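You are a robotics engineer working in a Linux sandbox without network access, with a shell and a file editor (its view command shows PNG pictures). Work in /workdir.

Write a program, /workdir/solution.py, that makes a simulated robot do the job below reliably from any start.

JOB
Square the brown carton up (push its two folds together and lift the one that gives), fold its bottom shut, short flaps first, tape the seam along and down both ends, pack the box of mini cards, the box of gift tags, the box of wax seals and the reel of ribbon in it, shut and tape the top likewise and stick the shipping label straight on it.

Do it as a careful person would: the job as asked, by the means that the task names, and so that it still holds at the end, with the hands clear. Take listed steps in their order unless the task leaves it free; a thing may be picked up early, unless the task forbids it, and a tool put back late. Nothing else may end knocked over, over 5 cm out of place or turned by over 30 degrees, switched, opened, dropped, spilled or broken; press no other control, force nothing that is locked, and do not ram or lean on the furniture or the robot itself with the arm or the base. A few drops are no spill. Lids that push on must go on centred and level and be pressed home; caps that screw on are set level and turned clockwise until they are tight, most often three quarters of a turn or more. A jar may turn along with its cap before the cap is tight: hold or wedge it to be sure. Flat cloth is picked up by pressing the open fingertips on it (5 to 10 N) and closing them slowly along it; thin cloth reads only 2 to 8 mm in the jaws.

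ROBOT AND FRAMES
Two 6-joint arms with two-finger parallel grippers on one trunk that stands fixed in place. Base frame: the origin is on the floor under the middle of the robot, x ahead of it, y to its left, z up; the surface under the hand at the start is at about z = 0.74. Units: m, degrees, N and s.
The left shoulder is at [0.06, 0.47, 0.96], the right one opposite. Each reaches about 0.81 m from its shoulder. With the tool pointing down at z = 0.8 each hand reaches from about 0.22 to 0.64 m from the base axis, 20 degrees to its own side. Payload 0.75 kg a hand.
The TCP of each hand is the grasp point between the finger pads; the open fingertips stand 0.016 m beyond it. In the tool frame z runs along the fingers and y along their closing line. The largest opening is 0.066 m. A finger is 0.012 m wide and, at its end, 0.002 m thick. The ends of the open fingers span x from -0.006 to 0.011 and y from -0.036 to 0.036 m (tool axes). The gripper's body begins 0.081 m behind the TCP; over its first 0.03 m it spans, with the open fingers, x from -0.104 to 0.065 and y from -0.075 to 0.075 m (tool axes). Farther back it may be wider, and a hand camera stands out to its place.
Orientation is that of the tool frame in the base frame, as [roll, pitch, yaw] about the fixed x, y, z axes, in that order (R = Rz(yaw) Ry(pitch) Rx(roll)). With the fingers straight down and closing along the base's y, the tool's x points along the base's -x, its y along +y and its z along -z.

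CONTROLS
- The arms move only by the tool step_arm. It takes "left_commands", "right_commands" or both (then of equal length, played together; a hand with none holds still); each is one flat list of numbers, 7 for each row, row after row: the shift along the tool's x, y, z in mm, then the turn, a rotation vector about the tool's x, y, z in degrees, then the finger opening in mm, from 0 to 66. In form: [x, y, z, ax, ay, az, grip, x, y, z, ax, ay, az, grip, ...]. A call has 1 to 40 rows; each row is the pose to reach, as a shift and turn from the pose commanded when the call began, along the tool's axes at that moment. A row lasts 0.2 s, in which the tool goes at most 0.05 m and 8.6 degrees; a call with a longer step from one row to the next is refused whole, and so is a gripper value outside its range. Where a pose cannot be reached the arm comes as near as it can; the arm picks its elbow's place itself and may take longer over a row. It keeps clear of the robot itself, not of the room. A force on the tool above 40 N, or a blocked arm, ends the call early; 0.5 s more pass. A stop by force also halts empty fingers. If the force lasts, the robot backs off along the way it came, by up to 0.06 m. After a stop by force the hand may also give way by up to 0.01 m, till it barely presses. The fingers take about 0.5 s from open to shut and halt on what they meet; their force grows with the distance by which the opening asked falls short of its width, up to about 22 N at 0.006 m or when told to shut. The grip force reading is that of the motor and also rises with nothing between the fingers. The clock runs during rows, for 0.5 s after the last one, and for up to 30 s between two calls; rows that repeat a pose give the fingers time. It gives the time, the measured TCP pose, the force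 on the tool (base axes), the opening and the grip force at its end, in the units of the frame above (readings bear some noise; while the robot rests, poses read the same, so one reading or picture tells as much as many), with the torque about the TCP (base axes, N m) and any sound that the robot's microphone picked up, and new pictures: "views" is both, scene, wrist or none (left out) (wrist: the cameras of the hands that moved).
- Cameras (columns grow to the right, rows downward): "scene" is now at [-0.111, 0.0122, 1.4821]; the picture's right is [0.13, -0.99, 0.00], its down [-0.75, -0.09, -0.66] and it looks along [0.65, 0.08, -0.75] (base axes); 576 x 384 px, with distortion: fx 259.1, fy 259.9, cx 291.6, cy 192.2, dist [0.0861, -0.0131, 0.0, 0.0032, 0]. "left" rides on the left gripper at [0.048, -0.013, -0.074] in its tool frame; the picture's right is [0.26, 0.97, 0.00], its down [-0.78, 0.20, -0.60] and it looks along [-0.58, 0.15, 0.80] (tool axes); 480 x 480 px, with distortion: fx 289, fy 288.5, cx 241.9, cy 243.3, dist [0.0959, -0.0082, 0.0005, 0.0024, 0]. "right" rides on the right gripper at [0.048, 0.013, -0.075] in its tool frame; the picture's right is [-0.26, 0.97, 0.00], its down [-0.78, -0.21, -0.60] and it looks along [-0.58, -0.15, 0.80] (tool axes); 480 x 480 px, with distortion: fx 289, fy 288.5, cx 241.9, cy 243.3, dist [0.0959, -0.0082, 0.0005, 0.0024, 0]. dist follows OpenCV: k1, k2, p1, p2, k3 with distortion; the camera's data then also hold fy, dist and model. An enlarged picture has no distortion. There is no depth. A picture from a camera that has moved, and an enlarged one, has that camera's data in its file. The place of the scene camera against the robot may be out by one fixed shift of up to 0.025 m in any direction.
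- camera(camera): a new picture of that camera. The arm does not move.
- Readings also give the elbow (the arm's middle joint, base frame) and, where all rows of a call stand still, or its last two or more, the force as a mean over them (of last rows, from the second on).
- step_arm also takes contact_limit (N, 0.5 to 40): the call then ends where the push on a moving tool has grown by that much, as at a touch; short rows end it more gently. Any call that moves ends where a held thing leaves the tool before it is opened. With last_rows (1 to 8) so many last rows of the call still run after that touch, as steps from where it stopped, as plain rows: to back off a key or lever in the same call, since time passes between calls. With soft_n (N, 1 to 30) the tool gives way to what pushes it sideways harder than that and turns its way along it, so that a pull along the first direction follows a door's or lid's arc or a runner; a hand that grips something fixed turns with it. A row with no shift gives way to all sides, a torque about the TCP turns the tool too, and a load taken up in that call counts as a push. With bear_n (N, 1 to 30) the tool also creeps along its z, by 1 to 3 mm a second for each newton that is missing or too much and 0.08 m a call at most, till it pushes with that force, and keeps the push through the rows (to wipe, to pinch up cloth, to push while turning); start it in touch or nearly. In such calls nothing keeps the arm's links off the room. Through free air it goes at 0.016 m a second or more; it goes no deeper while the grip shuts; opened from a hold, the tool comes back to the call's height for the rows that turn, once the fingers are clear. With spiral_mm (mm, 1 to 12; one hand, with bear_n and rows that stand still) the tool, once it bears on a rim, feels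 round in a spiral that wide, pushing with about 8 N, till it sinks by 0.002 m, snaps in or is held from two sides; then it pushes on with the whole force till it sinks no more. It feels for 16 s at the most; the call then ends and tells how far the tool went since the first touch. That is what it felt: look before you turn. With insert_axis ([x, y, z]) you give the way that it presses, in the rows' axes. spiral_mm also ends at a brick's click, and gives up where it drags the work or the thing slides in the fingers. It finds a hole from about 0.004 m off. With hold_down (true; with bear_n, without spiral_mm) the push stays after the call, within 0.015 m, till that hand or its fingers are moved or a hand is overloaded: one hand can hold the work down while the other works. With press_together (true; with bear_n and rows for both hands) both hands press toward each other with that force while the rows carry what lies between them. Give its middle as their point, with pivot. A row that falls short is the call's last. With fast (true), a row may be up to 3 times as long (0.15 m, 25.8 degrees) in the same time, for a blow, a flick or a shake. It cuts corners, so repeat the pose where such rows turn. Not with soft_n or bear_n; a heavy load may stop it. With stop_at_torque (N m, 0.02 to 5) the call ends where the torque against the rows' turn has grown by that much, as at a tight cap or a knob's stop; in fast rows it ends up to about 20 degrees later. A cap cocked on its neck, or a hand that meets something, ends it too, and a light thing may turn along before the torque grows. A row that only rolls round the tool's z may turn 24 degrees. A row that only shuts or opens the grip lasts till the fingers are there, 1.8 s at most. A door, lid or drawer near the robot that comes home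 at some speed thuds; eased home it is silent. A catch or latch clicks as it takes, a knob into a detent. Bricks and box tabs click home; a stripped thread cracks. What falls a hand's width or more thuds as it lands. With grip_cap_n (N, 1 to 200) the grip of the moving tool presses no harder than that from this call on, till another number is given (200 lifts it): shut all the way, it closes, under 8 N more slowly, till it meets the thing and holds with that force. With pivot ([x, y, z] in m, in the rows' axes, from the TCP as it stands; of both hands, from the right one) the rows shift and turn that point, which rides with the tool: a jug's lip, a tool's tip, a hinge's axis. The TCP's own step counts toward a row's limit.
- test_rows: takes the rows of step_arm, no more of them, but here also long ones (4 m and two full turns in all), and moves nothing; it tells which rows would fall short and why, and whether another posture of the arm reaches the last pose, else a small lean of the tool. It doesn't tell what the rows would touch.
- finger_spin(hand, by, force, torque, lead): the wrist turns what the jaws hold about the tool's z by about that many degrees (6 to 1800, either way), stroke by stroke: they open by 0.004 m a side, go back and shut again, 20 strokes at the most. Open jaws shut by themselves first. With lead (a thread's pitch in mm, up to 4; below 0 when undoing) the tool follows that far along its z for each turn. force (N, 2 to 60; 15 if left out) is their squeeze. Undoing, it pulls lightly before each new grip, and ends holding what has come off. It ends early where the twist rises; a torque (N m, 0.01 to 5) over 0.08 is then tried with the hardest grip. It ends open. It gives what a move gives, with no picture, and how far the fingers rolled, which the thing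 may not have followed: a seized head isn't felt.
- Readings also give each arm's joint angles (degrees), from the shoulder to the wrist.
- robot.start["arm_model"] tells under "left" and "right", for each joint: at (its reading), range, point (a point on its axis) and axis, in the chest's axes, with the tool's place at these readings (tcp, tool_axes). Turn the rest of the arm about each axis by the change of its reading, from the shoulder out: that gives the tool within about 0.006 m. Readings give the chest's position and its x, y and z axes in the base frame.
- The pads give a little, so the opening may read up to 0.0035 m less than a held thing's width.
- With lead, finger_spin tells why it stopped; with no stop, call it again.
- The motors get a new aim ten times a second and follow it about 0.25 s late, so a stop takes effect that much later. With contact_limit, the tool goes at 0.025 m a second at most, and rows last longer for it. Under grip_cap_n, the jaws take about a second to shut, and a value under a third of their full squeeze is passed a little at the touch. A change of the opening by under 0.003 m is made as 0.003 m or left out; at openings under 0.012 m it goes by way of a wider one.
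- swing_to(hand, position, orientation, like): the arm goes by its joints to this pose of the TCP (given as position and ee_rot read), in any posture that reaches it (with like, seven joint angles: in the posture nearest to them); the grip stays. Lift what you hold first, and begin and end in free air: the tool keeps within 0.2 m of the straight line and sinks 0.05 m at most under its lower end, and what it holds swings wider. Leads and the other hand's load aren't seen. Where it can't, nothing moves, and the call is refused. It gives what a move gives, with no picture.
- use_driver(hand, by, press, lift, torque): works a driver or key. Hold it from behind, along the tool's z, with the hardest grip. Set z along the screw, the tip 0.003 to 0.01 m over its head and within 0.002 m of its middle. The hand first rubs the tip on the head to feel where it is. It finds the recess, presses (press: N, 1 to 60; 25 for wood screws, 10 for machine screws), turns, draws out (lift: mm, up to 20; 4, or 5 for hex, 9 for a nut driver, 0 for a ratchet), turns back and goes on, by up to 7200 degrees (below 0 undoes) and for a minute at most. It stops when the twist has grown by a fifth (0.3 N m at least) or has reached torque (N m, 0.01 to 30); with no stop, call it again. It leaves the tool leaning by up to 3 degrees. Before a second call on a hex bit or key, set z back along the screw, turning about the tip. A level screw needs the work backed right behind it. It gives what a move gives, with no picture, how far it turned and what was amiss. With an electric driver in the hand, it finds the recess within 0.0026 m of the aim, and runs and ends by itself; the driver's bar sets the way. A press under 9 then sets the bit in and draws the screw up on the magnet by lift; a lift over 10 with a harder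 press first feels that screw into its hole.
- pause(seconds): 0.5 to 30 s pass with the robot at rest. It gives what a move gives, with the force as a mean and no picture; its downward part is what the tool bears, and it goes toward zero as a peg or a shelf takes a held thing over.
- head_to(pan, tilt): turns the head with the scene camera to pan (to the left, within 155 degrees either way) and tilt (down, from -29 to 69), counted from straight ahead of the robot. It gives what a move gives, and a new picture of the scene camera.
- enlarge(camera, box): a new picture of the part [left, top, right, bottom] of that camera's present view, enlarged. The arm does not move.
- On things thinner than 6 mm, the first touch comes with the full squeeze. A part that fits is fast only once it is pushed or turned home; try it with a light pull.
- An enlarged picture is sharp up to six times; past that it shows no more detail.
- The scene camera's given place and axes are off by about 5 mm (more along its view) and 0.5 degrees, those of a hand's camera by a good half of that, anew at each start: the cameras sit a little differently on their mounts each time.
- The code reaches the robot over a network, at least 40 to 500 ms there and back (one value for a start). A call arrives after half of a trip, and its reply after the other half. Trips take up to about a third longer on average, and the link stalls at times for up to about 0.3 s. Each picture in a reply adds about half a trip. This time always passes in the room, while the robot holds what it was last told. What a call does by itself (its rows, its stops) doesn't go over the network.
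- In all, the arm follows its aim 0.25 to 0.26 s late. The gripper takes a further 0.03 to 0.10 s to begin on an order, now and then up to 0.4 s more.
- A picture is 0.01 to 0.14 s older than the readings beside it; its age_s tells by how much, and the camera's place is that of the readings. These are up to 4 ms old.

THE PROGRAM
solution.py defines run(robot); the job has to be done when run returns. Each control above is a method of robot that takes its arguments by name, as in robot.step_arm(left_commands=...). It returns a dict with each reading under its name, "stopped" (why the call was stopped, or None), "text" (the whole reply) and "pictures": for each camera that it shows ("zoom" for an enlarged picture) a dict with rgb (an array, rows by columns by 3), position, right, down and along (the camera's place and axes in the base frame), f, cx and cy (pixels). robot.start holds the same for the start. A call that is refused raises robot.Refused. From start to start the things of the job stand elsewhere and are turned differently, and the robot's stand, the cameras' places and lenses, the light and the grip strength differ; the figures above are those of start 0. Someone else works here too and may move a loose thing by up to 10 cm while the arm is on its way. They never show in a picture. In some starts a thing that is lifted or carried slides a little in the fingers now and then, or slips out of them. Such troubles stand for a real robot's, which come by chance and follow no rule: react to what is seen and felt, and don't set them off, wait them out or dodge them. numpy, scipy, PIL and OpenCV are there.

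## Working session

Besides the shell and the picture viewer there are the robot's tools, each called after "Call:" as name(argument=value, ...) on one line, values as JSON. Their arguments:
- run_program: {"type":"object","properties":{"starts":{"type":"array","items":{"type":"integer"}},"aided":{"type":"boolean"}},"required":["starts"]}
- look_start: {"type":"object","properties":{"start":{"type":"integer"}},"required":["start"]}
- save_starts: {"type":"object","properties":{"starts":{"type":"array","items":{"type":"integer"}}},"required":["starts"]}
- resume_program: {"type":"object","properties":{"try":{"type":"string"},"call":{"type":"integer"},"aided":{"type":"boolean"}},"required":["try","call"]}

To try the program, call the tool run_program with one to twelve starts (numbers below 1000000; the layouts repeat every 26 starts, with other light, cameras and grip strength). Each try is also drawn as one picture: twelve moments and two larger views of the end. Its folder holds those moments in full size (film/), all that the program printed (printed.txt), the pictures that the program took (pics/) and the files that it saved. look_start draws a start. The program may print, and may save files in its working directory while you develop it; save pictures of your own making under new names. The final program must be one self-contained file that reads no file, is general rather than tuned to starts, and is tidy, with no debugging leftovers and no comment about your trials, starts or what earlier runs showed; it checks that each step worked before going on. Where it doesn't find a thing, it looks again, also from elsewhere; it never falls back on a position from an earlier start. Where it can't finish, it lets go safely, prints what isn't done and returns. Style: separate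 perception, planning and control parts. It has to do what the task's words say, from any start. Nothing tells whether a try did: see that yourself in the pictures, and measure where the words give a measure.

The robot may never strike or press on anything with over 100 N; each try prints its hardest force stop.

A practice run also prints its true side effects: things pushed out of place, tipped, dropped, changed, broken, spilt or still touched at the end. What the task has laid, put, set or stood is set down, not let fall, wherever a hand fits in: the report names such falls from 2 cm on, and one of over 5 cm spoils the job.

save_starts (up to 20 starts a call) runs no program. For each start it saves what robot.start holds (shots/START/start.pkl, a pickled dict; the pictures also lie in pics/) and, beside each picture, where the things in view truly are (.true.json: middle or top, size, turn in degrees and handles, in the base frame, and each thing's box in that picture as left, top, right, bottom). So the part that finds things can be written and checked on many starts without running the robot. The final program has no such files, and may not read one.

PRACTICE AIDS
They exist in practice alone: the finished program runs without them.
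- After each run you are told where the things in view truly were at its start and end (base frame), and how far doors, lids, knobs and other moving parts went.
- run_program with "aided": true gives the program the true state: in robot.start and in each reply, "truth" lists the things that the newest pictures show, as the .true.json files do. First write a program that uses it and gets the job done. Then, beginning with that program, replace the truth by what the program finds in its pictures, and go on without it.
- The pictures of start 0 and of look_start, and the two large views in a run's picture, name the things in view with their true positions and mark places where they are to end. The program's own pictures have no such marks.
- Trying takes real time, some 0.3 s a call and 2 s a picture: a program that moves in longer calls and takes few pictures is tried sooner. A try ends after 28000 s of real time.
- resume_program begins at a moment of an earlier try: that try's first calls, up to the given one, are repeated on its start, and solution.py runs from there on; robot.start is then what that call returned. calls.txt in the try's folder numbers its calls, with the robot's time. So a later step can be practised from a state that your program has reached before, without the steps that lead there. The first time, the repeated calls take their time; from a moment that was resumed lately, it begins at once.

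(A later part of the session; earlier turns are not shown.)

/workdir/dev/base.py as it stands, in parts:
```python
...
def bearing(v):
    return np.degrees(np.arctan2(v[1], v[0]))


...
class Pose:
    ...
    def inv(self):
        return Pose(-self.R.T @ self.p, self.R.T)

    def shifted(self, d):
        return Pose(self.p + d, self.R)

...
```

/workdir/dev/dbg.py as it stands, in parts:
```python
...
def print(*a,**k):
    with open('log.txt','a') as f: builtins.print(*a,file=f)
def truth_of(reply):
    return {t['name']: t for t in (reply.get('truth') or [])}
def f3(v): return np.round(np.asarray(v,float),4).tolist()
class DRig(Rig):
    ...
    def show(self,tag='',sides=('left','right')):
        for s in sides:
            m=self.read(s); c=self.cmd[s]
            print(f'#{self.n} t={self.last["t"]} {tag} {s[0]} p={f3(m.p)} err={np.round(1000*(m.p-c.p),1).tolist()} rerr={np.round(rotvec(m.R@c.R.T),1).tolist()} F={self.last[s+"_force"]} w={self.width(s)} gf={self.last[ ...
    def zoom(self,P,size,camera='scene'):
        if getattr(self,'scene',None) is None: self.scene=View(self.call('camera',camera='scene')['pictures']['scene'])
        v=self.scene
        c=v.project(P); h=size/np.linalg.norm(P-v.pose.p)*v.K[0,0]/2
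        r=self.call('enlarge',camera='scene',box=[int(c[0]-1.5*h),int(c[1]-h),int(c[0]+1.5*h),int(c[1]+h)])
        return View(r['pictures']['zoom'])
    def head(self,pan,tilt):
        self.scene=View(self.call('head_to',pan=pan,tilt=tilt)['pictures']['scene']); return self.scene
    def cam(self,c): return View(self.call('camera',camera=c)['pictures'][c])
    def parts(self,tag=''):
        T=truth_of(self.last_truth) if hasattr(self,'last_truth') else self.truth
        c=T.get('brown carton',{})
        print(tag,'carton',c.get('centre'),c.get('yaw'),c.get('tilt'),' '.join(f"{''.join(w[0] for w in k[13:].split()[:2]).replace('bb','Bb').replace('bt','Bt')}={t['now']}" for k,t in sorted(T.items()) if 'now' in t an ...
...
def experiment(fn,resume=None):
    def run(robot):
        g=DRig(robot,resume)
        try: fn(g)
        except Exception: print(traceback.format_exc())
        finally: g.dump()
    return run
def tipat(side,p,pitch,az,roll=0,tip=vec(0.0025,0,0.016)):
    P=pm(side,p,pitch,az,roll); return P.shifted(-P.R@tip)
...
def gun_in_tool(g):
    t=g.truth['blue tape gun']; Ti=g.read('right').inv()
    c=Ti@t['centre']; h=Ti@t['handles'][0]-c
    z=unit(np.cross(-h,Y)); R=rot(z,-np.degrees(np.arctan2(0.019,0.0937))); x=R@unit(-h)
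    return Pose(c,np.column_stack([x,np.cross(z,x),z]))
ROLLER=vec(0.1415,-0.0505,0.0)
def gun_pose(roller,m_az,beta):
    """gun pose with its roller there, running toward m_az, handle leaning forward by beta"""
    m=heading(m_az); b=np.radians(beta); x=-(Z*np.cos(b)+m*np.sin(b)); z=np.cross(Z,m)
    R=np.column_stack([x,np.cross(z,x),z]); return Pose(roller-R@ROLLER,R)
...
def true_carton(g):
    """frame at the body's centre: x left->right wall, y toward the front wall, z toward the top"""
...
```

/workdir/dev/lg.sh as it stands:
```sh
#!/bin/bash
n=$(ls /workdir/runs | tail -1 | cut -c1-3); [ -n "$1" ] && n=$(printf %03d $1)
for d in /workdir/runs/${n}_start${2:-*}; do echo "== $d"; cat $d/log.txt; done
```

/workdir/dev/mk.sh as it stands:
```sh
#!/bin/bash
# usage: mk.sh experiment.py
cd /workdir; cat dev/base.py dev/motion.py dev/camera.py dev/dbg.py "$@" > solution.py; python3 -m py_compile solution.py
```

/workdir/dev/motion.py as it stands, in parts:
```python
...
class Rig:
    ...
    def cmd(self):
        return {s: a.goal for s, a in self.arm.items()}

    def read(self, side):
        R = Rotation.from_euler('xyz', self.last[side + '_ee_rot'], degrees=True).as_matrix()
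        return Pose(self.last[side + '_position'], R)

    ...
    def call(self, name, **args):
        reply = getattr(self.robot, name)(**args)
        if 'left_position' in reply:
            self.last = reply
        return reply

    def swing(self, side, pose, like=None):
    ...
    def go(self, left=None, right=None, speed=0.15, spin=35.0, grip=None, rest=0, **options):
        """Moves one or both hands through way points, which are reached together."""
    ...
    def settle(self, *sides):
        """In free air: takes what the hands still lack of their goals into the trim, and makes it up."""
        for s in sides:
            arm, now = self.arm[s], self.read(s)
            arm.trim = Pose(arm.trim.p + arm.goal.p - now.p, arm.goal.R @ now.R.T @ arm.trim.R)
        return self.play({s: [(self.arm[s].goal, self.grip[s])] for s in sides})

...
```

```bash
cd /workdir; dev/lg.sh 34; ls runs/034_start16 runs/034_start16/pic; cat dev/mm.py; cat dev/tools.py; cat dev/geo.py
```

```text
== /workdir/runs/034_start16
P([ 0.4054 -0.1116  0.86  ] z[-0. -0. -1.] x[ 0.289 -0.957  0.   ]) 87.2
#158 t=219.5 pitch r p=[0.4032, -0.3461, 1.1421] err=[3.2, 3.9, -7.9] rerr=[-0.2, 0.1, 0.2] F=[-8.8, -6.5, -13.3] w=0.0217 gf=32.7 q=[40, -23, 114, -48, 58, -116]
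P([-0.0938  0.012   0.0633] z[-0.62   0.    -0.784] x[-0.783 -0.064  0.619])
#162 t=226.1 hold l p=[0.4034, -0.1039, 0.9356] err=[0.5, -0.3, 20.7] rerr=[-1.4, -0.7, 0.4] F=[2.0, -0.8, 13.4] w=0.0655 gf=0.1 q=[56, 42, 58, 17, 40, -26]
#165 t=229.2 pre r p=[0.4639, -0.2691, 1.1213] err=[1.8, 0.9, -6.3] rerr=[-0.4, 0.4, -0.1] F=[3.8, 2.5, -9.0] w=0.0217 gf=32.5 q=[34, -10, 104, -28, 40, -152]
   carton [0.336, -0.129, 0.86] -73.0 90 Bb=84.4 bw=92.8 fb=84.8 lb=96.0 lw=87.2 rb=92.1 rw=87.2
   roller s,lat,h [-0.1467, -0.013, -0.0385] beta 2.6 side -2.1 []
#167 t=231.3 in -0.118 r p=[0.4538, -0.2388, 1.1273] err=[1.0, 0.6, -0.3] rerr=[0.1, -0.6, 0.2] F=[-9.4, -10.4, -10.3] w=0.0217 gf=32.8 q=[40, -9, 102, -33, 43, -145]
   carton [0.336, -0.129, 0.86] -73.0 90 Bb=85.4 bw=92.8 fb=85.8 lb=96.0 lw=87.2 rb=92.1 rw=87.2
   roller s,lat,h [-0.1124, -0.0152, -0.0341] beta 2.2 side -2.8 []
#169 t=232.6 in -0.108 r p=[0.4531, -0.2317, 1.1282] err=[3.1, -1.9, 0.6] rerr=[-1.4, -1.1, 0.6] F=[-8.5, -12.5, -10.8] w=0.0217 gf=33.0 q=[41, -8, 101, -35, 44, -144]
   carton [0.336, -0.129, 0.86] -73.0 90 Bb=86.0 bw=92.8 fb=86.4 lb=96.0 lw=87.2 rb=92.1 rw=87.2
   roller s,lat,h [-0.1136, -0.016, -0.0347] beta 4.2 side -2.8 []
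#171 t=233.9 in -0.098 r p=[0.4503, -0.2242, 1.1276] err=[3.2, -4.0, -0.0] rerr=[-2.2, -1.3, 0.8] F=[-7.6, -13.4, -11.1] w=0.0218 gf=33.4 q=[43, -8, 101, -37, 45, -143]
   carton [0.336, -0.129, 0.86] -73.0 90 Bb=86.5 bw=92.8 fb=86.9 lb=96.0 lw=87.2 rb=92.1 rw=87.2
   roller s,lat,h [-0.1143, -0.0152, -0.036] beta 6.2 side -2.8 []
#173 t=236.0 up r p=[0.4504, -0.2232, 1.1567] err=[3.3, -3.0, -0.9] rerr=[-2.0, -1.3, 0.3] F=[-8.7, -12.6, -12.9] w=0.0218 gf=33.1 q=[43, -7, 95, -34, 50, -146]
   carton [0.336, -0.129, 0.86] -73.0 90 Bb=87.2 bw=92.8 fb=87.7 lb=96.0 lw=87.2 rb=92.1 rw=87.2
   roller s,lat,h [-0.1129, -0.016, -0.0068] beta 6.0 side -2.9 []
  #174 step_arm stopped=None ['heard: rip']
#175 t=238.7 over r p=[0.4407, -0.199, 1.1751] err=[0.3, -0.8, 7.5] rerr=[0.0, -1.5, 0.3] F=[0.5, -1.4, 7.9] w=0.0217 gf=32.9 q=[47, -6, 90, -35, 54, -143]
   carton [0.335, -0.129, 0.86] -73.0 90 Bb=90.1 bw=92.7 fb=90.5 lb=96.0 lw=87.3 rb=92.1 rw=87.3
   roller s,lat,h [-0.0759, -0.0144, 0.0118] beta 3.6 side -3.1 []
  #176 step_arm stopped=None ['heard: rip']
#178 t=243.5 along r p=[0.4322, -0.1588, 1.1698] err=[4.8, -3.7, 2.2] rerr=[-2.8, -2.1, 1.2] F=[-7.1, -16.1, -10.7] w=0.0219 gf=32.7 q=[53, -1, 85, -40, 58, -140]
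   carton [0.319, -0.077, 0.86] -74.0 90 Bb=90.3 bw=92.7 fb=90.1 lb=96.0 lw=87.3 rb=92.1 rw=87.3
   roller s,lat,h [-0.0537, -0.0132, 0.004] beta 7.8 side -2.1 []
wall 65 s, sim 243.5
runs/034_start16:
calls.txt
film
film.png
log.txt
pic
pics
printed.txt
solution.py
state.pkl
trace.pkl

runs/034_start16/pic:
157_scene.png
159_scene.png
165_zoom.png
167_zoom.png
169_zoom.png
171_zoom.png
173_zoom.png
175_zoom.png
178_zoom.png
#!/usr/bin/env python3
"""mm.py cols scale run item... : montage of pictures of a run (items: call numbers or globs)"""
import sys,glob,os
sys.path.insert(0,'/workdir/dev')
from PIL import Image, ImageDraw
cols=int(sys.argv[1]); sc=float(sys.argv[2]); run=sys.argv[3]
d=sorted(glob.glob('/workdir/runs/*'))[-1] if run=='-' else glob.glob(f'/workdir/runs/{int(run):03d}_*')[0]
ps=[]
allp=sorted(glob.glob(d+'/pic/*.png'))
for it in sys.argv[4:]:
    if it.isdigit(): ps+=sorted(glob.glob(f'{d}/pic/{int(it):03d}_*.png'))
    elif it[0]=='L': ps+=allp[-int(it[1:]):]
    elif '-' in it and it.replace('-','').isdigit():
        a,b=map(int,it.split('-')); ps+=[p for p in allp if a<=int(os.path.basename(p).split('_')[0])<=b]
    else: ps+=sorted(glob.glob(f'{d}/{it}'))
ims=[Image.open(p).convert('RGB') for p in ps]
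h=int(384*sc); w=int(576*sc)
if all(i.width==i.height for i in ims): w=h=int(480*sc)
ims=[i.resize((min(w,int(i.width*h/i.height)),min(h,int(i.height*w/i.width))),Image.LANCZOS) for i in ims]
M=Image.new('RGB',(w*cols,h*((len(ims)+cols-1)//cols)))
for k,i in enumerate(ims):
    M.paste(i,((k%cols)*w,(k//cols)*h)); ImageDraw.Draw(M).text(((k%cols)*w+3,(k//cols)*h+3),os.path.basename(ps[k]),fill=(255,0,0))
M.save('/workdir/out/m.png'); print(d,len(ims),M.size)
import sys,json,pickle,glob
src=''.join(open('/workdir/dev/'+f).read() for f in ('base.py','motion.py','camera.py'))
exec(src)
np.set_printoptions(precision=4,suppress=True,linewidth=200)
def load_png(path):
    d=json.load(open(path[:-4]+'.json')); d['rgb']=cv2.imread(path)[...,::-1]; return View(d)
def rundir(n): return glob.glob(f'/workdir/runs/{n:03d}_*')[0]
def trace(n): return {t['n']:t for t in pickle.load(open(rundir(n)+'/trace.pkl','rb'))}
def load(n,call,cam='zoom'):
    d=dict(trace(n)[call]['pics'][cam]); d['rgb']=cv2.imread(f'{rundir(n)}/pic/{call:03d}_{cam}.png')[...,::-1]; return View(d)
def rectify(v,O,ex,ey,xr,yr,res=0.0004,grid=0.01):
    xs=np.arange(xr[0],xr[1],res); ys=np.arange(yr[1],yr[0],-res)
    P=O+xs[None,:,None]*ex+ys[:,None,None]*ey
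    uv=v.project(P).astype(np.float32)
    im=cv2.remap(np.ascontiguousarray(v.rgb),uv[...,0],uv[...,1],cv2.INTER_CUBIC)
    if grid:
        for gx in np.arange(np.ceil(xr[0]/grid),xr[1]/grid):
            for gy in np.arange(np.ceil(yr[0]/grid),yr[1]/grid):
                u,w=int(round((gx*grid-xr[0])/res)),int(round((yr[1]-gy*grid)/res))
                big=gx%5==0 and gy%5==0
                cv2.circle(im,(u,w),2 if big else 0,(255,0,0) if big else (0,255,0),-1)
                if big: cv2.putText(im,f'{int(gx)},{int(gy)}',(u+2,w-2),0,0.35,(255,0,0))
    return im
def out(im,name='m'): cv2.imwrite(f'/workdir/out/{name}.png',np.ascontiguousarray(im[...,::-1]))
# offline geometry: gripper as boxes / points, carton as boxes
import itertools
def box_pts(P,half,step=0.006):
    ax=[np.linspace(-h,h,max(2,int(np.ceil(2*h/step))+1)) for h in half]
    G=np.stack(np.meshgrid(*ax,indexing='ij'),-1).reshape(-1,3)
    return P@G[(np.abs(np.abs(G)-half)<1e-9).any(1)]
def hand_boxes(side):
    sy=-0.013 if side=='left' else 0.013
    return dict(rail=(Pose(vec(0.004,0,-0.092)),vec(0.026,0.075,0.011)),
      plate=(Pose(vec(-0.004,0,-0.095)),vec(0.033,0.045,0.012)),
      motor=(Pose(vec(-0.006,0,-0.15)),vec(0.03,0.028,0.05)),
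      d405=(Pose(vec(-0.0874,0,-0.115),rot(Y,25)),vec(0.021,0.021,0.0115)),
      mount=(Pose(vec(-0.055,0,-0.13)),vec(0.025,0.012,0.008)),
      cube=(Pose(vec(0.052,sy,-0.08),rot(Y,-36)),vec(0.009,0.009,0.009)))
def finger_pts(op):
    out=[]
    for z in np.arange(0.016,-0.081,-0.005):
        t=(0.016-z)/0.097; x0,x1=-0.004-0.024*t,0.009+0.01*t; th=0.002+0.024*t
        for s in (1,-1):
            out+=[(x,s*(op/2+y),z) for x in np.linspace(x0,x1,4) for y in (0,th)]
    return np.array(out)
_H={}
def hand_pts(side,op):
    k=(side,round(op,3))
    if k not in _H:
        d={n:box_pts(*b) for n,b in hand_boxes(side).items()}; f=finger_pts(op)
        d['tip']=f[f[:,2]>-0.012]; d['finger']=f[f[:,2]<=-0.012]; _H[k]=d
    return _H[k]
def box_dist(P,half,pts):
    q=np.abs(P.inv()@pts)-half
def carton_boxes(C,short=(0,0),long=(0,0)):
    """C: centre of the body, z up, x along the seam; flaps on the upper side"""
    B={'body':(C,vec(0.103,0.073,0.05))}
    for i,s in enumerate((-1,1)):
        B[f'short{s}']=(C@Pose(vec(s*0.1,0,0.047),rot(Y,-s*short[i]))@Pose(0.035*Z),vec(0.0015,0.067,0.035))
        B[f'long{s}']=(C@Pose(vec(0,s*0.0715,0.051),rot(X,s*long[i]))@Pose(0.035*Z),vec(0.1,0.0015,0.035))
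    return B
def clearance(side,T,op,boxes,skip=('tip',)):
    return min((box_dist(*b,T@p).min(),n,m) for n,p in hand_pts(side,op).items() if n not in skip for m,b in boxes.items())
def hand_gap(TL,TR,opl=0,opr=0):
    from scipy.spatial import cKDTree
    a=TL@np.vstack(list(hand_pts('left',opl).values())); b=TR@np.vstack(list(hand_pts('right',opr).values()))
    return cKDTree(a).query(b)[0].min()
def margin(side,T):
    """(reach margin in m, joint margin in degrees) of the best posture"""
    d=0.6059-np.linalg.norm(T.p-HAND*T.R[:,2]-SHOULDER[side]); best=-99
    for fl in (False,True):
        q=solve(side,T,fl)
        if q is not None: best=max(best,np.minimum(q-LIMITS[:,0],LIMITS[:,1]-q).min())
    return d,best
TIP=vec(0.0025,0,0.016)
def tipat(side,p,pitch,az,roll=0):
    R=rot(Z,az)@rot(Y,90+pitch)@rot(Z,roll); return Pose(p-R@TIP,R)
```

View /workdir/out/m.png

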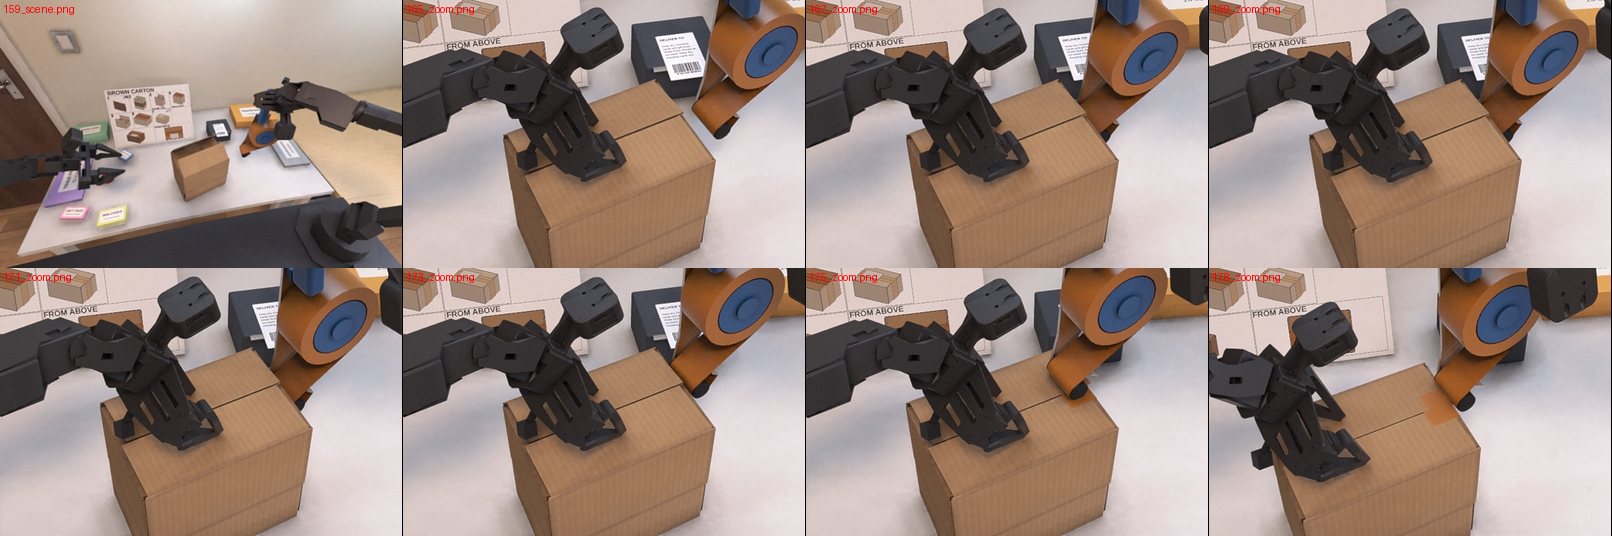

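```bash
cd /workdir
cat > exp/e25.py <<'E'
def main(g):
    g.head(-12,42)
    C,w=true_carton(g); print(C,w); ex,ey,_=C.R.T; m=-ex; az=bearing(m)
    GT=gun_in_tool(g); print(GT)
    top=C.p+0.053*Z
    L=lambda s,h: tipat('left',top+s*m+h*Z,50,az+180)
    def look(tag,size=0.3):
        g.zoom(top+0.02*Z+0.03*m,size); g.show(tag,['right']); g.parts('  ')
        C2,_=true_carton(g)
        G=g.read('right')@gun_in_tool(g); r=G@ROLLER-(C2.p+0.053*Z)
        print('   roller s,lat,h',f3([r@m,r@ey,r[2]]),'beta',round(np.degrees(np.arcsin(-G.R[:,0]@m)),1),'side',round(np.degrees(np.arcsin(G.R[2,2])),1),[k for k in truth_of(g.last_truth) if 'tape' in k and 'gun' not in k])
    def T(s,h,beta=3): return gun_pose(top+s*m+h*Z,az,beta)@GT.inv()
    g.go(left=L(0.0,0.04),speed=0.05); look('lifted')
    g.go(left=[L(0.085,0.04),L(0.085,-0.008)],speed=0.08)
    g.go(right=T(-0.02,0.0),speed=0.03); look('along')
    g.go(right=T(0.04,0.0),speed=0.03); look('along')
    L2=lambda s,l,h: tipat('left',top+s*m+l*ey+h*Z,40,az-180+55)
    g.go(left=[L(0.09,0.03),L(0.12,0.04)],speed=0.08,grip=0)
    g.go(left=[L2(0.10,0.12,0.04),L2(0.02,0.12,0.04),L2(0.02,0.052,0.03)]); g.settle('left')
    g.go(left=L2(0.02,0.052,-0.006),speed=0.05); g.show('hold2',['left']); look('hold2')
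    g.go(right=T(0.095,0.0),speed=0.03); look('end')
    g.go(right=[T(0.11,0.004,8),T(0.118,-0.005,12),T(0.112,-0.015,15)],speed=0.03); look('edge')
    g.go(right=T(0.110,-0.045,20),speed=0.03); look('down')
    g.go(right=T(0.112,-0.045,5),speed=0.03); look('tilt')
    g.go(right=T(0.125,-0.04,-10),speed=0.03); look('tilt')
    g.go(right=T(0.16,-0.0,-5),speed=0.03); look('away')
run=experiment(main,('034_start16',175))
E
dev/mk.sh exp/e25.py
```

```text
(no output)
```

Call:
resume_program(try="034_start16", call=175, aided=true)

```text
start 16: the program ran to its end; ended at 277 s after 25 calls; force stops 0; side effects: order front bottom is still touched; order gun is still touched; picture: runs/035_start16/film.png
truly, at the start (base frame, m): brown carton middle [0.44, 0.0, 0.741], turned -90.0 degrees; box of mini cards middle [0.299, 0.243, 0.757], turned -88.0 degrees; brown carton inside top [0.395, 0.0, 0.813], turned -90.0 degrees; box of gift tags middle [0.345, 0.384, 0.754], turned -103.0 degrees; box of wax seals middle [0.606, 0.231, 0.755], turned -131.0 degrees; reel of ribbon middle [0.492, 0.278, 0.754], turned -41.0 degrees; shipping label middle [0.648, -0.27, 0.815], turned -90.0 degrees; brown carton back bottom flap middle [0.355, -0.14, 0.75], turned to 0.0 degrees (shut 90.0, open 0.0); brown carton front bottom flap middle [0.355, 0.0, 0.741], turned to 0.0 degrees (shut 90.0, open 0.0); brown carton back wall middle [0.44, -0.14, 0.75], turned to 178.0 degrees (shut 90.0, open 0.0); brown carton left bottom flap middle [0.358, 0.03, 0.747], turned to 0.0 degrees (shut 90.0, open 0.0); brown carton left wall middle [0.44, 0.03, 0.747], turned to 2.0 degrees (shut 90.0, open 0.0); brown carton back top flap middle [0.525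, -0.14, 0.75], turned to 0.0 degrees (shut 90.0, open 0.0); brown carton front top flap middle [0.525, 0.0, 0.741], turned to 0.0 degrees (shut 90.0, open 0.0); brown carton left top flap middle [0.522, 0.03, 0.747], turned to 0.0 degrees (shut 90.0, open 0.0); blue tape gun middle [0.474, -0.416, 0.769], turned 10.0 degrees
truly, at the end (base frame, m): brown carton middle [0.334, -0.129, 0.86], turned -73.0 degrees; box of mini cards middle [0.299, 0.243, 0.757], turned -88.0 degrees; brown carton inside top [0.402, -0.109, 0.905], turned -73.0 degrees; box of gift tags middle [0.345, 0.384, 0.754], turned -103.0 degrees; box of wax seals middle [0.606, 0.231, 0.755], turned -131.0 degrees; reel of ribbon middle [0.493, 0.297, 0.754], turned -41.0 degrees; shipping label middle [0.648, -0.27, 0.815], turned -90.0 degrees; brown carton front bottom flap middle [0.368, -0.119, 0.91], turned to 90.5 degrees (shut 90.0, open 0.0); brown carton left bottom flap middle [0.383, -0.049, 0.901], turned to 99.0 degrees (shut 90.0, open 0.0); brown carton back bottom flap middle [0.438, -0.105, 0.91], turned to 90.3 degrees (shut 90.0, open 0.0); brown carton right bottom flap middle [0.423, -0.175, 0.906], turned to 92.1 degrees (shut 90.0, open 0.0); brown carton left wall middle [0.374, -0.015, 0.86], turned to 87.3 degrees (shut 90.0, open 0.0); blue tape gun middle [0.369, -0.018, 1.047], turned 172.0 degrees; brown carton back wall middle [0.472, -0.095, 0.86], turned to 92.7 degrees (shut 90.0, open 0.0); brown carton right wall middle [0.432, -0.209, 0.86], turned to 87.3 degrees (shut 90.0, open 0.0); brown carton front top flap middle [0.336, -0.129, 0.775], turned to 3.2 degrees (shut 90.0, open 0.0)
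truly, parts that move: brown carton back bottom flap turns from 90 (shut) to 0 (open) degrees: 0 at the start, 0 to 90.4 on the way, 90.3 at the end; brown carton front bottom flap turns from 90 (shut) to 0 (open) degrees: 0 at the start, 0 to 90.6 on the way, 90.5 at the end; brown carton back wall turns from 90 (shut) to 0 (open) degrees: 178 at the start, 92.7 to 178 on the way, 92.7 at the end; brown carton left bottom flap turns from 90 (shut) to 0 (open) degrees: 0 at the start, 0 to 99 on the way, 99 at the end; brown carton left wall turns from 90 (shut) to 0 (open) degrees: 2 at the start, 2 to 87.3 on the way, 87.3 at the end; brown carton back top flap turns from 90 (shut) to 0 (open) degrees: 0 at the start, 0 to 0 on the way, 0 at the end; brown carton front top flap turns from 90 (shut) to 0 (open) degrees: 0 at the start, -1.9 to 3.2 on the way, 3.2 at the end; brown carton left top flap turns from 90 (shut) to 0 (open) degrees: 0 at the start, 0 to 0 on the way, -0 at the end
```

```bash
cd /workdir; dev/lg.sh; dev/mm.py 4 0.7 - L12
```

```text
== /workdir/runs/035_start16
P([ 0.4043 -0.1115  0.86  ] z[-0. -0. -1.] x[ 0.289 -0.957  0.   ]) 87.3
P([-0.0876  0.0103  0.0634] z[-0.642  0.    -0.767] x[-0.766 -0.061  0.64 ])
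#178 t=242.1 lifted r p=[0.441, -0.1988, 1.175] err=[0.6, -0.6, 7.4] rerr=[-0.1, -1.7, 0.3] F=[0.7, -1.8, 6.6] w=0.0217 gf=33.0 q=[47, -6, 90, -35, 53, -143]
   carton [0.335, -0.129, 0.86] -73.0 90 Bb=90.1 bw=92.7 fb=90.5 lb=96.0 lw=87.3 rb=92.1 rw=87.3
   roller s,lat,h [-0.0763, -0.0154, 0.0118] beta 3.6 side -3.1 []
  #180 step_arm stopped=None ['heard: rip, rip']
#181 t=247.5 along r p=[0.426, -0.1492, 1.1757] err=[2.7, -1.0, 12.8] rerr=[0.1, -2.7, 0.2] F=[-3.9, -11.3, -3.0] w=0.0217 gf=32.8 q=[54, 0, 83, -39, 59, -137]
   carton [0.337, -0.128, 0.86] -73.0 90 Bb=90.3 bw=92.7 fb=90.5 lb=96.0 lw=87.3 rb=92.1
   roller s,lat,h [-0.0238, -0.0073, 0.0106] beta 3.7 side -1.8 []
  #182 step_arm stopped=None ['heard: rip, rip']
#183 t=250.7 along r p=[0.4085, -0.0905, 1.176] err=[2.5, 0.2, 13.1] rerr=[0.3, -2.5, 0.3] F=[-4.7, -13.1, -3.0] w=0.0217 gf=32.8 q=[61, 8, 73, -42, 66, -133]
   carton [0.337, -0.128, 0.86] -73.0 90 Bb=90.4 bw=92.7 fb=90.5 lb=96.0 lw=87.3 rb=92.1
   roller s,lat,h [0.0373, -0.0054, 0.0107] beta 3.5 side -1.2 []
  #184 step_arm stopped=None ['heard: rip']
#187 t=258.4 hold2 l p=[0.3408, -0.1049, 0.9269] err=[2.2, -0.8, 7.7] rerr=[-0.3, -0.8, -0.8] F=[-0.1, 2.1, 9.7] w=0.0 gf=25.6 q=[76, 44, 61, -53, 55, 81]
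#188 t=258.4 hold2 r p=[0.4075, -0.0889, 1.1756] err=[1.5, 1.8, 12.7] rerr=[0.6, -2.3, -0.0] F=[-2.3, -7.6, -0.6] w=0.0217 gf=32.9 q=[61, 8, 72, -42, 66, -133]
   carton [0.339, -0.128, 0.86] -73.0 90 Bb=90.4 bw=92.7 fb=90.5 lb=96.0 lw=87.3 rb=92.1 rw=87.3
   roller s,lat,h [0.0429, 0.0008, 0.0113] beta 2.6 side -0.3 []
  #189 step_arm stopped=None ['heard: rip, rip']
#190 t=261.3 end r p=[0.3916, -0.0369, 1.1758] err=[1.5, 1.2, 12.9] rerr=[0.5, -2.5, 0.2] F=[-4.5, -16.1, -3.7] w=0.0217 gf=32.4 q=[66, 17, 60, -43, 72, -132]
   carton [0.338, -0.128, 0.86] -73.0 90 Bb=90.4 bw=92.7 fb=90.5 lb=96.0 lw=87.3 rb=92.1 rw=87.3
   roller s,lat,h [0.0947, 0.0011, 0.0109] beta 3.2 side -0.1 []
  #191 step_arm stopped=None ['heard: snap']
#192 t=265.2 edge r p=[0.3674, 0.0316, 1.1469] err=[-2.6, 3.2, 0.1] rerr=[1.2, -1.1, -0.0] F=[-6.6, -24.2, -12.0] w=0.0216 gf=33.3 q=[74, 39, 29, -50, 88, -141]
   carton [0.337, -0.128, 0.86] -73.0 90 Bb=90.4 bw=92.7 fb=90.5 lb=96.0 lw=87.3 rb=92.1 rw=87.3
   roller s,lat,h [0.12, 0.0062, -0.0184] beta 13.6 side 0.8 []
  #193 step_arm stopped=None ['heard: rip, snap']
#194 t=267.5 down r p=[0.3583, 0.0415, 1.1434] err=[-6.1, -5.6, 30.4] rerr=[3.6, -3.5, 0.6] F=[-4.4, -7.8, 11.6] w=0.0216 gf=33.1 q=[76, 41, 29, -54, 88, -141]
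   carton [0.337, -0.128, 0.86] -73.0 90 Bb=90.4 bw=92.7 fb=90.5 lb=96.4 lw=87.3 rb=92.1 rw=87.3
   roller s,lat,h [0.118, 0.0045, -0.0201] beta 17.1 side -1.1 []
#196 t=270.7 tilt r p=[0.3794, -0.015, 1.151] err=[-3.3, -1.6, 32.5] rerr=[2.6, -3.8, 0.6] F=[3.5, 15.5, 19.0] w=0.0216 gf=32.7 q=[69, 19, 63, -48, 69, -126]
   carton [0.336, -0.129, 0.86] -73.0 90 Bb=90.3 bw=92.7 fb=90.6 lb=98.6 lw=87.3 rb=92.1 rw=87.3
   roller s,lat,h [0.123, 0.0067, -0.0135] beta 2.5 side 0.4 []
#198 t=273.4 tilt r p=[0.3987, -0.0673, 1.1434] err=[1.2, -4.6, 31.5] rerr=[1.1, -4.1, -0.0] F=[5.1, 8.2, 17.2] w=0.0216 gf=32.5 q=[61, 6, 83, -41, 52, -118]
   carton [0.336, -0.129, 0.86] -73.0 90 Bb=90.3 bw=92.7 fb=90.6 lb=99.0 lw=87.3 rb=92.1 rw=87.3
   roller s,lat,h [0.1253, 0.0058, -0.0072] beta -11.1 side 0.8 []
#200 t=276.9 away r p=[0.3821, -0.0038, 1.154] err=[0.8, 5.2, -3.6] rerr=[-0.4, -1.0, 0.3] F=[-5.9, -21.4, -15.2] w=0.0218 gf=33.0 q=[67, 20, 58, -40, 68, -125]
   carton [0.334, -0.129, 0.86] -73.0 90 Bb=90.3 bw=92.7 fb=90.5 ft=3.2 lb=99.0 lw=87.3 rb=92.1 rw=87.3
   roller s,lat,h [0.1585, 0.0183, -0.0036] beta -3.5 side 5.0 []
wall 72 s, sim 276.9
/workdir/runs/035_start16 11 (1612, 804)
```

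View /workdir/out/m.png

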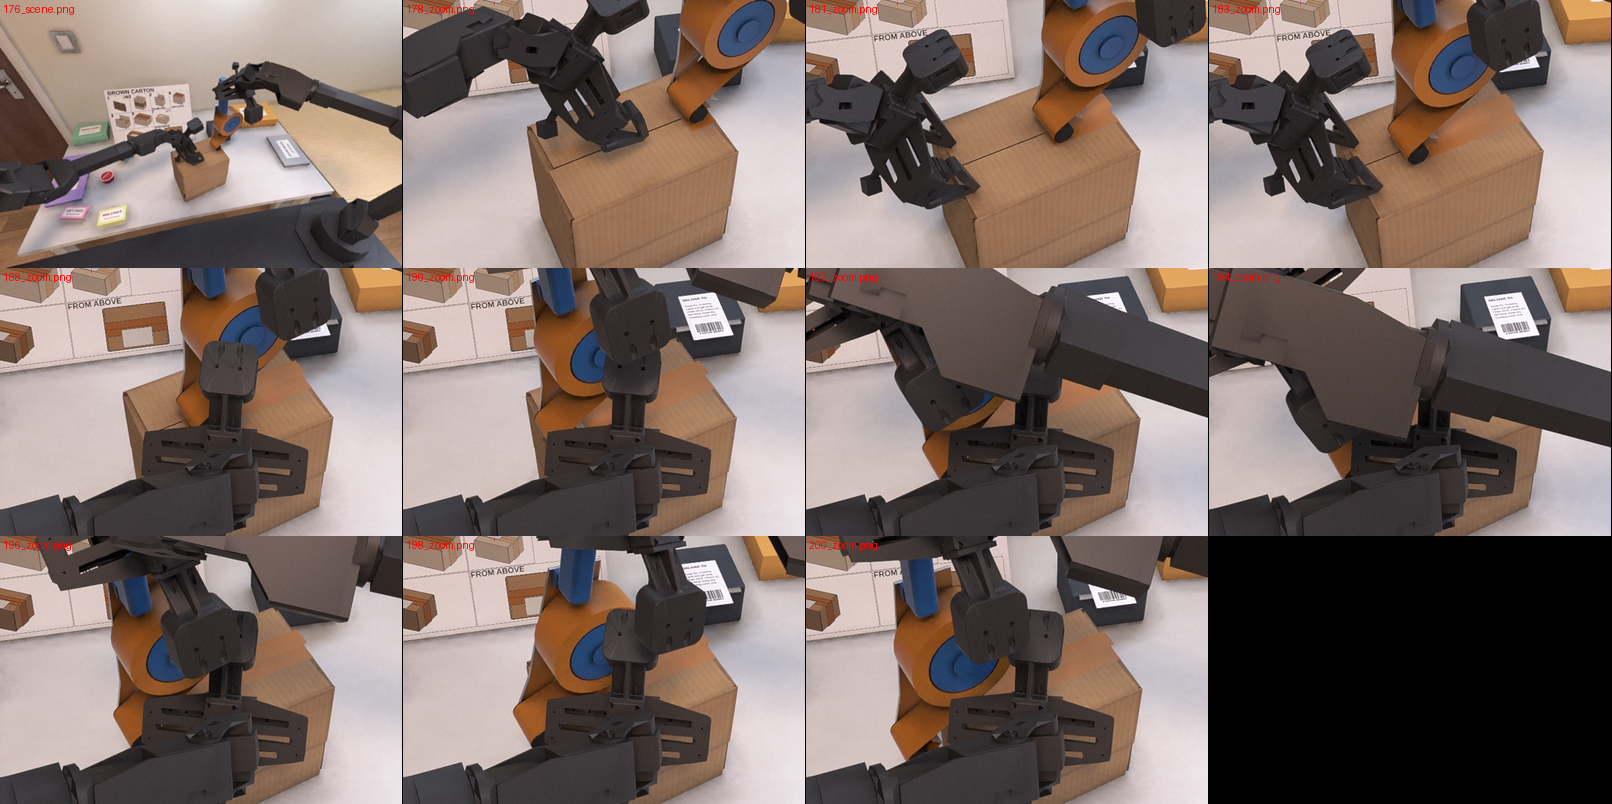

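```bash
cd /workdir; cat > exp/e26.py <<'E'
def main(g):
    C,w=true_carton(g); print(C,w); ex,ey,_=C.R.T; m=-ex; az=bearing(m)
    top=C.p+0.053*Z
    L=g.cmd['left']; R=g.cmd['right']
    g.go(right=[R.shifted(0.07*Z),R.shifted(0.1*Z-0.35*m)],speed=0.1)
    g.go(left=[L.shifted(0.03*Z),L.shifted(0.05*Z+0.05*ey),L.shifted(0.1*Z+0.05*ey+0.2*m)],speed=0.1)
    g.head(-12,42); g.zoom(top,0.25); g.zoom(top-0.1*m,0.1); g.zoom(top+0.1*m,0.1); g.parts()
    r=g.read('right')@gun_in_tool(g)@ROLLER
    g.zoom(r,0.1)
    g.swing('left',tipat('left',top+0.2*m+0.0*Z,30,az+180)); g.cam('left')
    g.call('enlarge',camera='left',box=[120,60,360,300])
run=experiment(main,('035_start16',200))
E
dev/mk.sh exp/e26.py
```

```text
(no output)
```

Call:
resume_program(try="035_start16", call=200, aided=true)

```text
start 16: the program ran to its end; ended at 277 s after 0 calls; force stops 0; side effects: order front bottom is still touched; order gun is still touched; picture: runs/036_start16/film.png
truly, at the start (base frame, m): brown carton middle [0.44, 0.0, 0.741], turned -90.0 degrees; box of mini cards middle [0.299, 0.243, 0.757], turned -88.0 degrees; brown carton inside top [0.395, 0.0, 0.813], turned -90.0 degrees; box of gift tags middle [0.345, 0.384, 0.754], turned -103.0 degrees; box of wax seals middle [0.606, 0.231, 0.755], turned -131.0 degrees; reel of ribbon middle [0.492, 0.278, 0.754], turned -41.0 degrees; shipping label middle [0.648, -0.27, 0.815], turned -90.0 degrees; brown carton back bottom flap middle [0.355, -0.14, 0.75], turned to 0.0 degrees (shut 90.0, open 0.0); brown carton front bottom flap middle [0.355, 0.0, 0.741], turned to 0.0 degrees (shut 90.0, open 0.0); brown carton back wall middle [0.44, -0.14, 0.75], turned to 178.0 degrees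 (shut 90.0, open 0.0); brown carton left bottom flap middle [0.358, 0.03, 0.747], turned to 0.0 degrees (shut 90.0, open 0.0); brown carton left wall middle [0.44, 0.03, 0.747], turned to 2.0 degrees (shut 90.0, open 0.0); brown carton back top flap middle [0.525, -0.14, 0.75], turned to 0.0 degrees (shut 90.0, open 0.0); brown carton front top flap middle [0.525, 0.0, 0.741], turned to 0.0 degrees (shut 90.0, open 0.0); brown carton left top flap middle [0.522, 0.03, 0.747], turned to 0.0 degrees (shut 90.0, open 0.0); blue tape gun middle [0.474, -0.416, 0.769], turned 10.0 degrees
truly, at the end (base frame, m): brown carton middle [0.334, -0.129, 0.86], turned -73.0 degrees; box of mini cards middle [0.299, 0.243, 0.757], turned -88.0 degrees; brown carton inside top [0.402, -0.109, 0.905], turned -73.0 degrees; box of gift tags middle [0.345, 0.384, 0.754], turned -103.0 degrees; box of wax seals middle [0.606, 0.231, 0.755], turned -131.0 degrees; reel of ribbon middle [0.493, 0.297, 0.754], turned -41.0 degrees; shipping label middle [0.648, -0.27, 0.815], turned -90.0 degrees; brown carton front bottom flap middle [0.368, -0.119, 0.91], turned to 90.5 degrees (shut 90.0, open 0.0); brown carton left bottom flap middle [0.383, -0.049, 0.901], turned to 99.0 degrees (shut 90.0, open 0.0); brown carton back bottom flap middle [0.438, -0.105, 0.91], turned to 90.3 degrees (shut 90.0, open 0.0); brown carton right bottom flap middle [0.423, -0.175, 0.906], turned to 92.1 degrees (shut 90.0, open 0.0); brown carton left wall middle [0.374, -0.015, 0.86], turned to 87.3 degrees (shut 90.0, open 0.0); blue tape gun middle [0.369, -0.018, 1.047], turned 172.0 degrees; brown carton back wall middle [0.472, -0.095, 0.86], turned to 92.7 degrees (shut 90.0, open 0.0); brown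 carton right wall middle [0.432, -0.209, 0.86], turned to 87.3 degrees (shut 90.0, open 0.0); brown carton front top flap middle [0.336, -0.129, 0.775], turned to 3.2 degrees (shut 90.0, open 0.0)
truly, parts that move: brown carton back bottom flap turns from 90 (shut) to 0 (open) degrees: 0 at the start, 0 to 90.4 on the way, 90.3 at the end; brown carton front bottom flap turns from 90 (shut) to 0 (open) degrees: 0 at the start, 0 to 90.6 on the way, 90.5 at the end; brown carton back wall turns from 90 (shut) to 0 (open) degrees: 178 at the start, 92.7 to 178 on the way, 92.7 at the end; brown carton left bottom flap turns from 90 (shut) to 0 (open) degrees: 0 at the start, 0 to 99 on the way, 99 at the end; brown carton left wall turns from 90 (shut) to 0 (open) degrees: 2 at the start, 2 to 87.3 on the way, 87.3 at the end; brown carton back top flap turns from 90 (shut) to 0 (open) degrees: 0 at the start, 0 to 0 on the way, 0 at the end; brown carton front top flap turns from 90 (shut) to 0 (open) degrees: 0 at the start, -1.9 to 3.2 on the way, 3.2 at the end; brown carton left top flap turns from 90 (shut) to 0 (open) degrees: 0 at the start, 0 to 0 on the way, -0 at the end
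```

```bash
cd /workdir; dev/lg.sh; dev/mm.py 3 0.9 - L6
```

```text
== /workdir/runs/036_start16
Traceback (most recent call last):
  File "solution.py", line 346, in run
    try: fn(g)
         ~~^^^
  File "solution.py", line 399, in main
    C,w=true_carton(g); print(C,w); ex,ey,_=C.R.T; m=-ex; az=bearing(m)
        ~~~~~~~~~~~^^^
  File "solution.py", line 378, in true_carton
    T=truth_of(g.last_truth); c=T['brown carton']; F=np.array(c['centre'])
               ^^^^^^^^^^^^
AttributeError: 'DRig' object has no attribute 'last_truth'
Traceback (most recent call last):
AttributeError: '_idat' object has no attribute 'fileno'

During handling of the above exception, another exception occurred:

Traceback (most recent call last):
  File "/workdir/dev/mm.py", line 23, in <module>
    M.save('/workdir/out/m.png'); print(d,len(ims),M.size)
    ~~~~~~^^^^^^^^^^^^^^^^^^^^^^
ValueError: cannot write empty image
```

View /workdir/out/m.png

```bash
cd /workdir; sed -i 's/T=truth_of(g.last_truth); c=T/T=truth_of(g.last_truth) if hasattr(g,"last_truth") else g.truth; c=T/' dev/dbg.py; dev/mk.sh exp/e26.py
```

```text
(no output)
```

Call:
resume_program(try="035_start16", call=200, aided=true)

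```text
start 16: the program ran to its end; ended at 282 s after 1 calls; force stops 0; side effects: order front bottom is still touched; order gun is still touched; picture: runs/037_start16/film.png
truly, at the start (base frame, m): brown carton middle [0.44, 0.0, 0.741], turned -90.0 degrees; box of mini cards middle [0.299, 0.243, 0.757], turned -88.0 degrees; brown carton inside top [0.395, 0.0, 0.813], turned -90.0 degrees; box of gift tags middle [0.345, 0.384, 0.754], turned -103.0 degrees; box of wax seals middle [0.606, 0.231, 0.755], turned -131.0 degrees; reel of ribbon middle [0.492, 0.278, 0.754], turned -41.0 degrees; shipping label middle [0.648, -0.27, 0.815], turned -90.0 degrees; brown carton back bottom flap middle [0.355, -0.14, 0.75], turned to 0.0 degrees (shut 90.0, open 0.0); brown carton front bottom flap middle [0.355, 0.0, 0.741], turned to 0.0 degrees (shut 90.0, open 0.0); brown carton back wall middle [0.44, -0.14, 0.75], turned to 178.0 degrees (shut 90.0, open 0.0); brown carton left bottom flap middle [0.358, 0.03, 0.747], turned to 0.0 degrees (shut 90.0, open 0.0); brown carton left wall middle [0.44, 0.03, 0.747], turned to 2.0 degrees (shut 90.0, open 0.0); brown carton back top flap middle [0.525, -0.14, 0.75], turned to 0.0 degrees (shut 90.0, open 0.0); brown carton front top flap middle [0.525, 0.0, 0.741], turned to 0.0 degrees (shut 90.0, open 0.0); brown carton left top flap middle [0.522, 0.03, 0.747], turned to 0.0 degrees (shut 90.0, open 0.0); blue tape gun middle [0.474, -0.416, 0.769], turned 10.0 degrees
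truly, at the end (base frame, m): brown carton middle [0.334, -0.129, 0.86], turned -73.0 degrees; box of mini cards middle [0.299, 0.243, 0.757], turned -88.0 degrees; box of gift tags middle [0.345, 0.384, 0.754], turned -103.0 degrees; box of wax seals middle [0.606, 0.231, 0.755], turned -131.0 degrees; reel of ribbon middle [0.493, 0.297, 0.754], turned -41.0 degrees; shipping label middle [0.648, -0.27, 0.815], turned -90.0 degrees; brown carton front bottom flap middle [0.368, -0.119, 0.91], turned to 90.5 degrees (shut 90.0, open 0.0); brown carton left bottom flap middle [0.383, -0.049, 0.902], turned to 98.4 degrees (shut 90.0, open 0.0); brown carton back bottom flap middle [0.438, -0.105, 0.91], turned to 90.2 degrees (shut 90.0, open 0.0); brown carton right bottom flap middle [0.423, -0.175, 0.906], turned to 92.1 degrees (shut 90.0, open 0.0); brown carton left wall middle [0.374, -0.015, 0.86], turned to 87.3 degrees (shut 90.0, open 0.0); blue tape gun middle [0.474, -0.333, 1.15], turned 152.0 degrees; brown carton back wall middle [0.473, -0.095, 0.86], turned to 92.7 degrees (shut 90.0, open 0.0); brown carton right wall middle [0.432, -0.209, 0.86], turned to 87.3 degrees (shut 90.0, open 0.0); brown carton front top flap middle [0.336, -0.129, 0.775], turned to 3.1 degrees (shut 90.0, open 0.0); brown carton left top flap middle [0.374, -0.014, 0.778], turned to -0.0 degrees (shut 90.0, open 0.0)
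truly, parts that move: brown carton back bottom flap turns from 90 (shut) to 0 (open) degrees: 0 at the start, 0 to 90.3 on the way, 90.2 at the end; brown carton front bottom flap turns from 90 (shut) to 0 (open) degrees: 0 at the start, 0 to 90.5 on the way, 90.5 at the end; brown carton back wall turns from 90 (shut) to 0 (open) degrees: 178 at the start, 92.7 to 178 on the way, 92.7 at the end; brown carton left bottom flap turns from 90 (shut) to 0 (open) degrees: 0 at the start, 0 to 98.4 on the way, 98.4 at the end; brown carton left wall turns from 90 (shut) to 0 (open) degrees: 2 at the start, 2 to 87.3 on the way, 87.3 at the end; brown carton back top flap turns from 90 (shut) to 0 (open) degrees: 0 at the start, 0 to 0 on the way, 0 at the end; brown carton front top flap turns from 90 (shut) to 0 (open) degrees: 0 at the start, 0 to 3.2 on the way, 3.1 at the end; brown carton left top flap turns from 90 (shut) to 0 (open) degrees: 0 at the start, 0 to 0 on the way, -0 at the end
```

```bash
cd /workdir; dev/lg.sh; dev/mm.py 3 0.9 - L6
```

```text
== /workdir/runs/037_start16
P([ 0.4033 -0.1115  0.86  ] z[-0. -0. -1.] x[ 0.289 -0.957  0.   ]) 87.3
  #201 step_arm stopped=None ['right hand out of reach, approached as far as the arm can: row 22 (row 22: joint 6 at its end (1 is at the sho']
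Traceback (most recent call last):
  File "solution.py", line 346, in run
    try: fn(g)
         ~~^^^
  File "solution.py", line 402, in main
    g.go(right=[R.shifted(0.07*Z),R.shifted(0.1*Z-0.35*m)],speed=0.1)
    ~~~~^^^^^^^^^^^^^^^^^^^^^^^^^^^^^^^^^^^^^^^^^^^^^^^^^^^^^^^^^^^^^
  File "solution.py", line 235, in go
    return self.play(tracks, **options)
           ~~~~~~~~~^^^^^^^^^^^^^^^^^^^
  File "solution.py", line 207, in play
    raise RuntimeError('out of reach')
RuntimeError: out of reach

wall 0 s, sim 282.3Traceback (most recent call last):
    fh = fp.fileno()
         ^^^^^^^^^
AttributeError: '_idat' object has no attribute 'fileno'

During handling of the above exception, another exception occurred:

Traceback (most recent call last):
  File "/workdir/dev/mm.py", line 23, in <module>
    M.save('/workdir/out/m.png'); print(d,len(ims),M.size)
    ~~~~~~^^^^^^^^^^^^^^^^^^^^^^
ValueError: cannot write empty image
```

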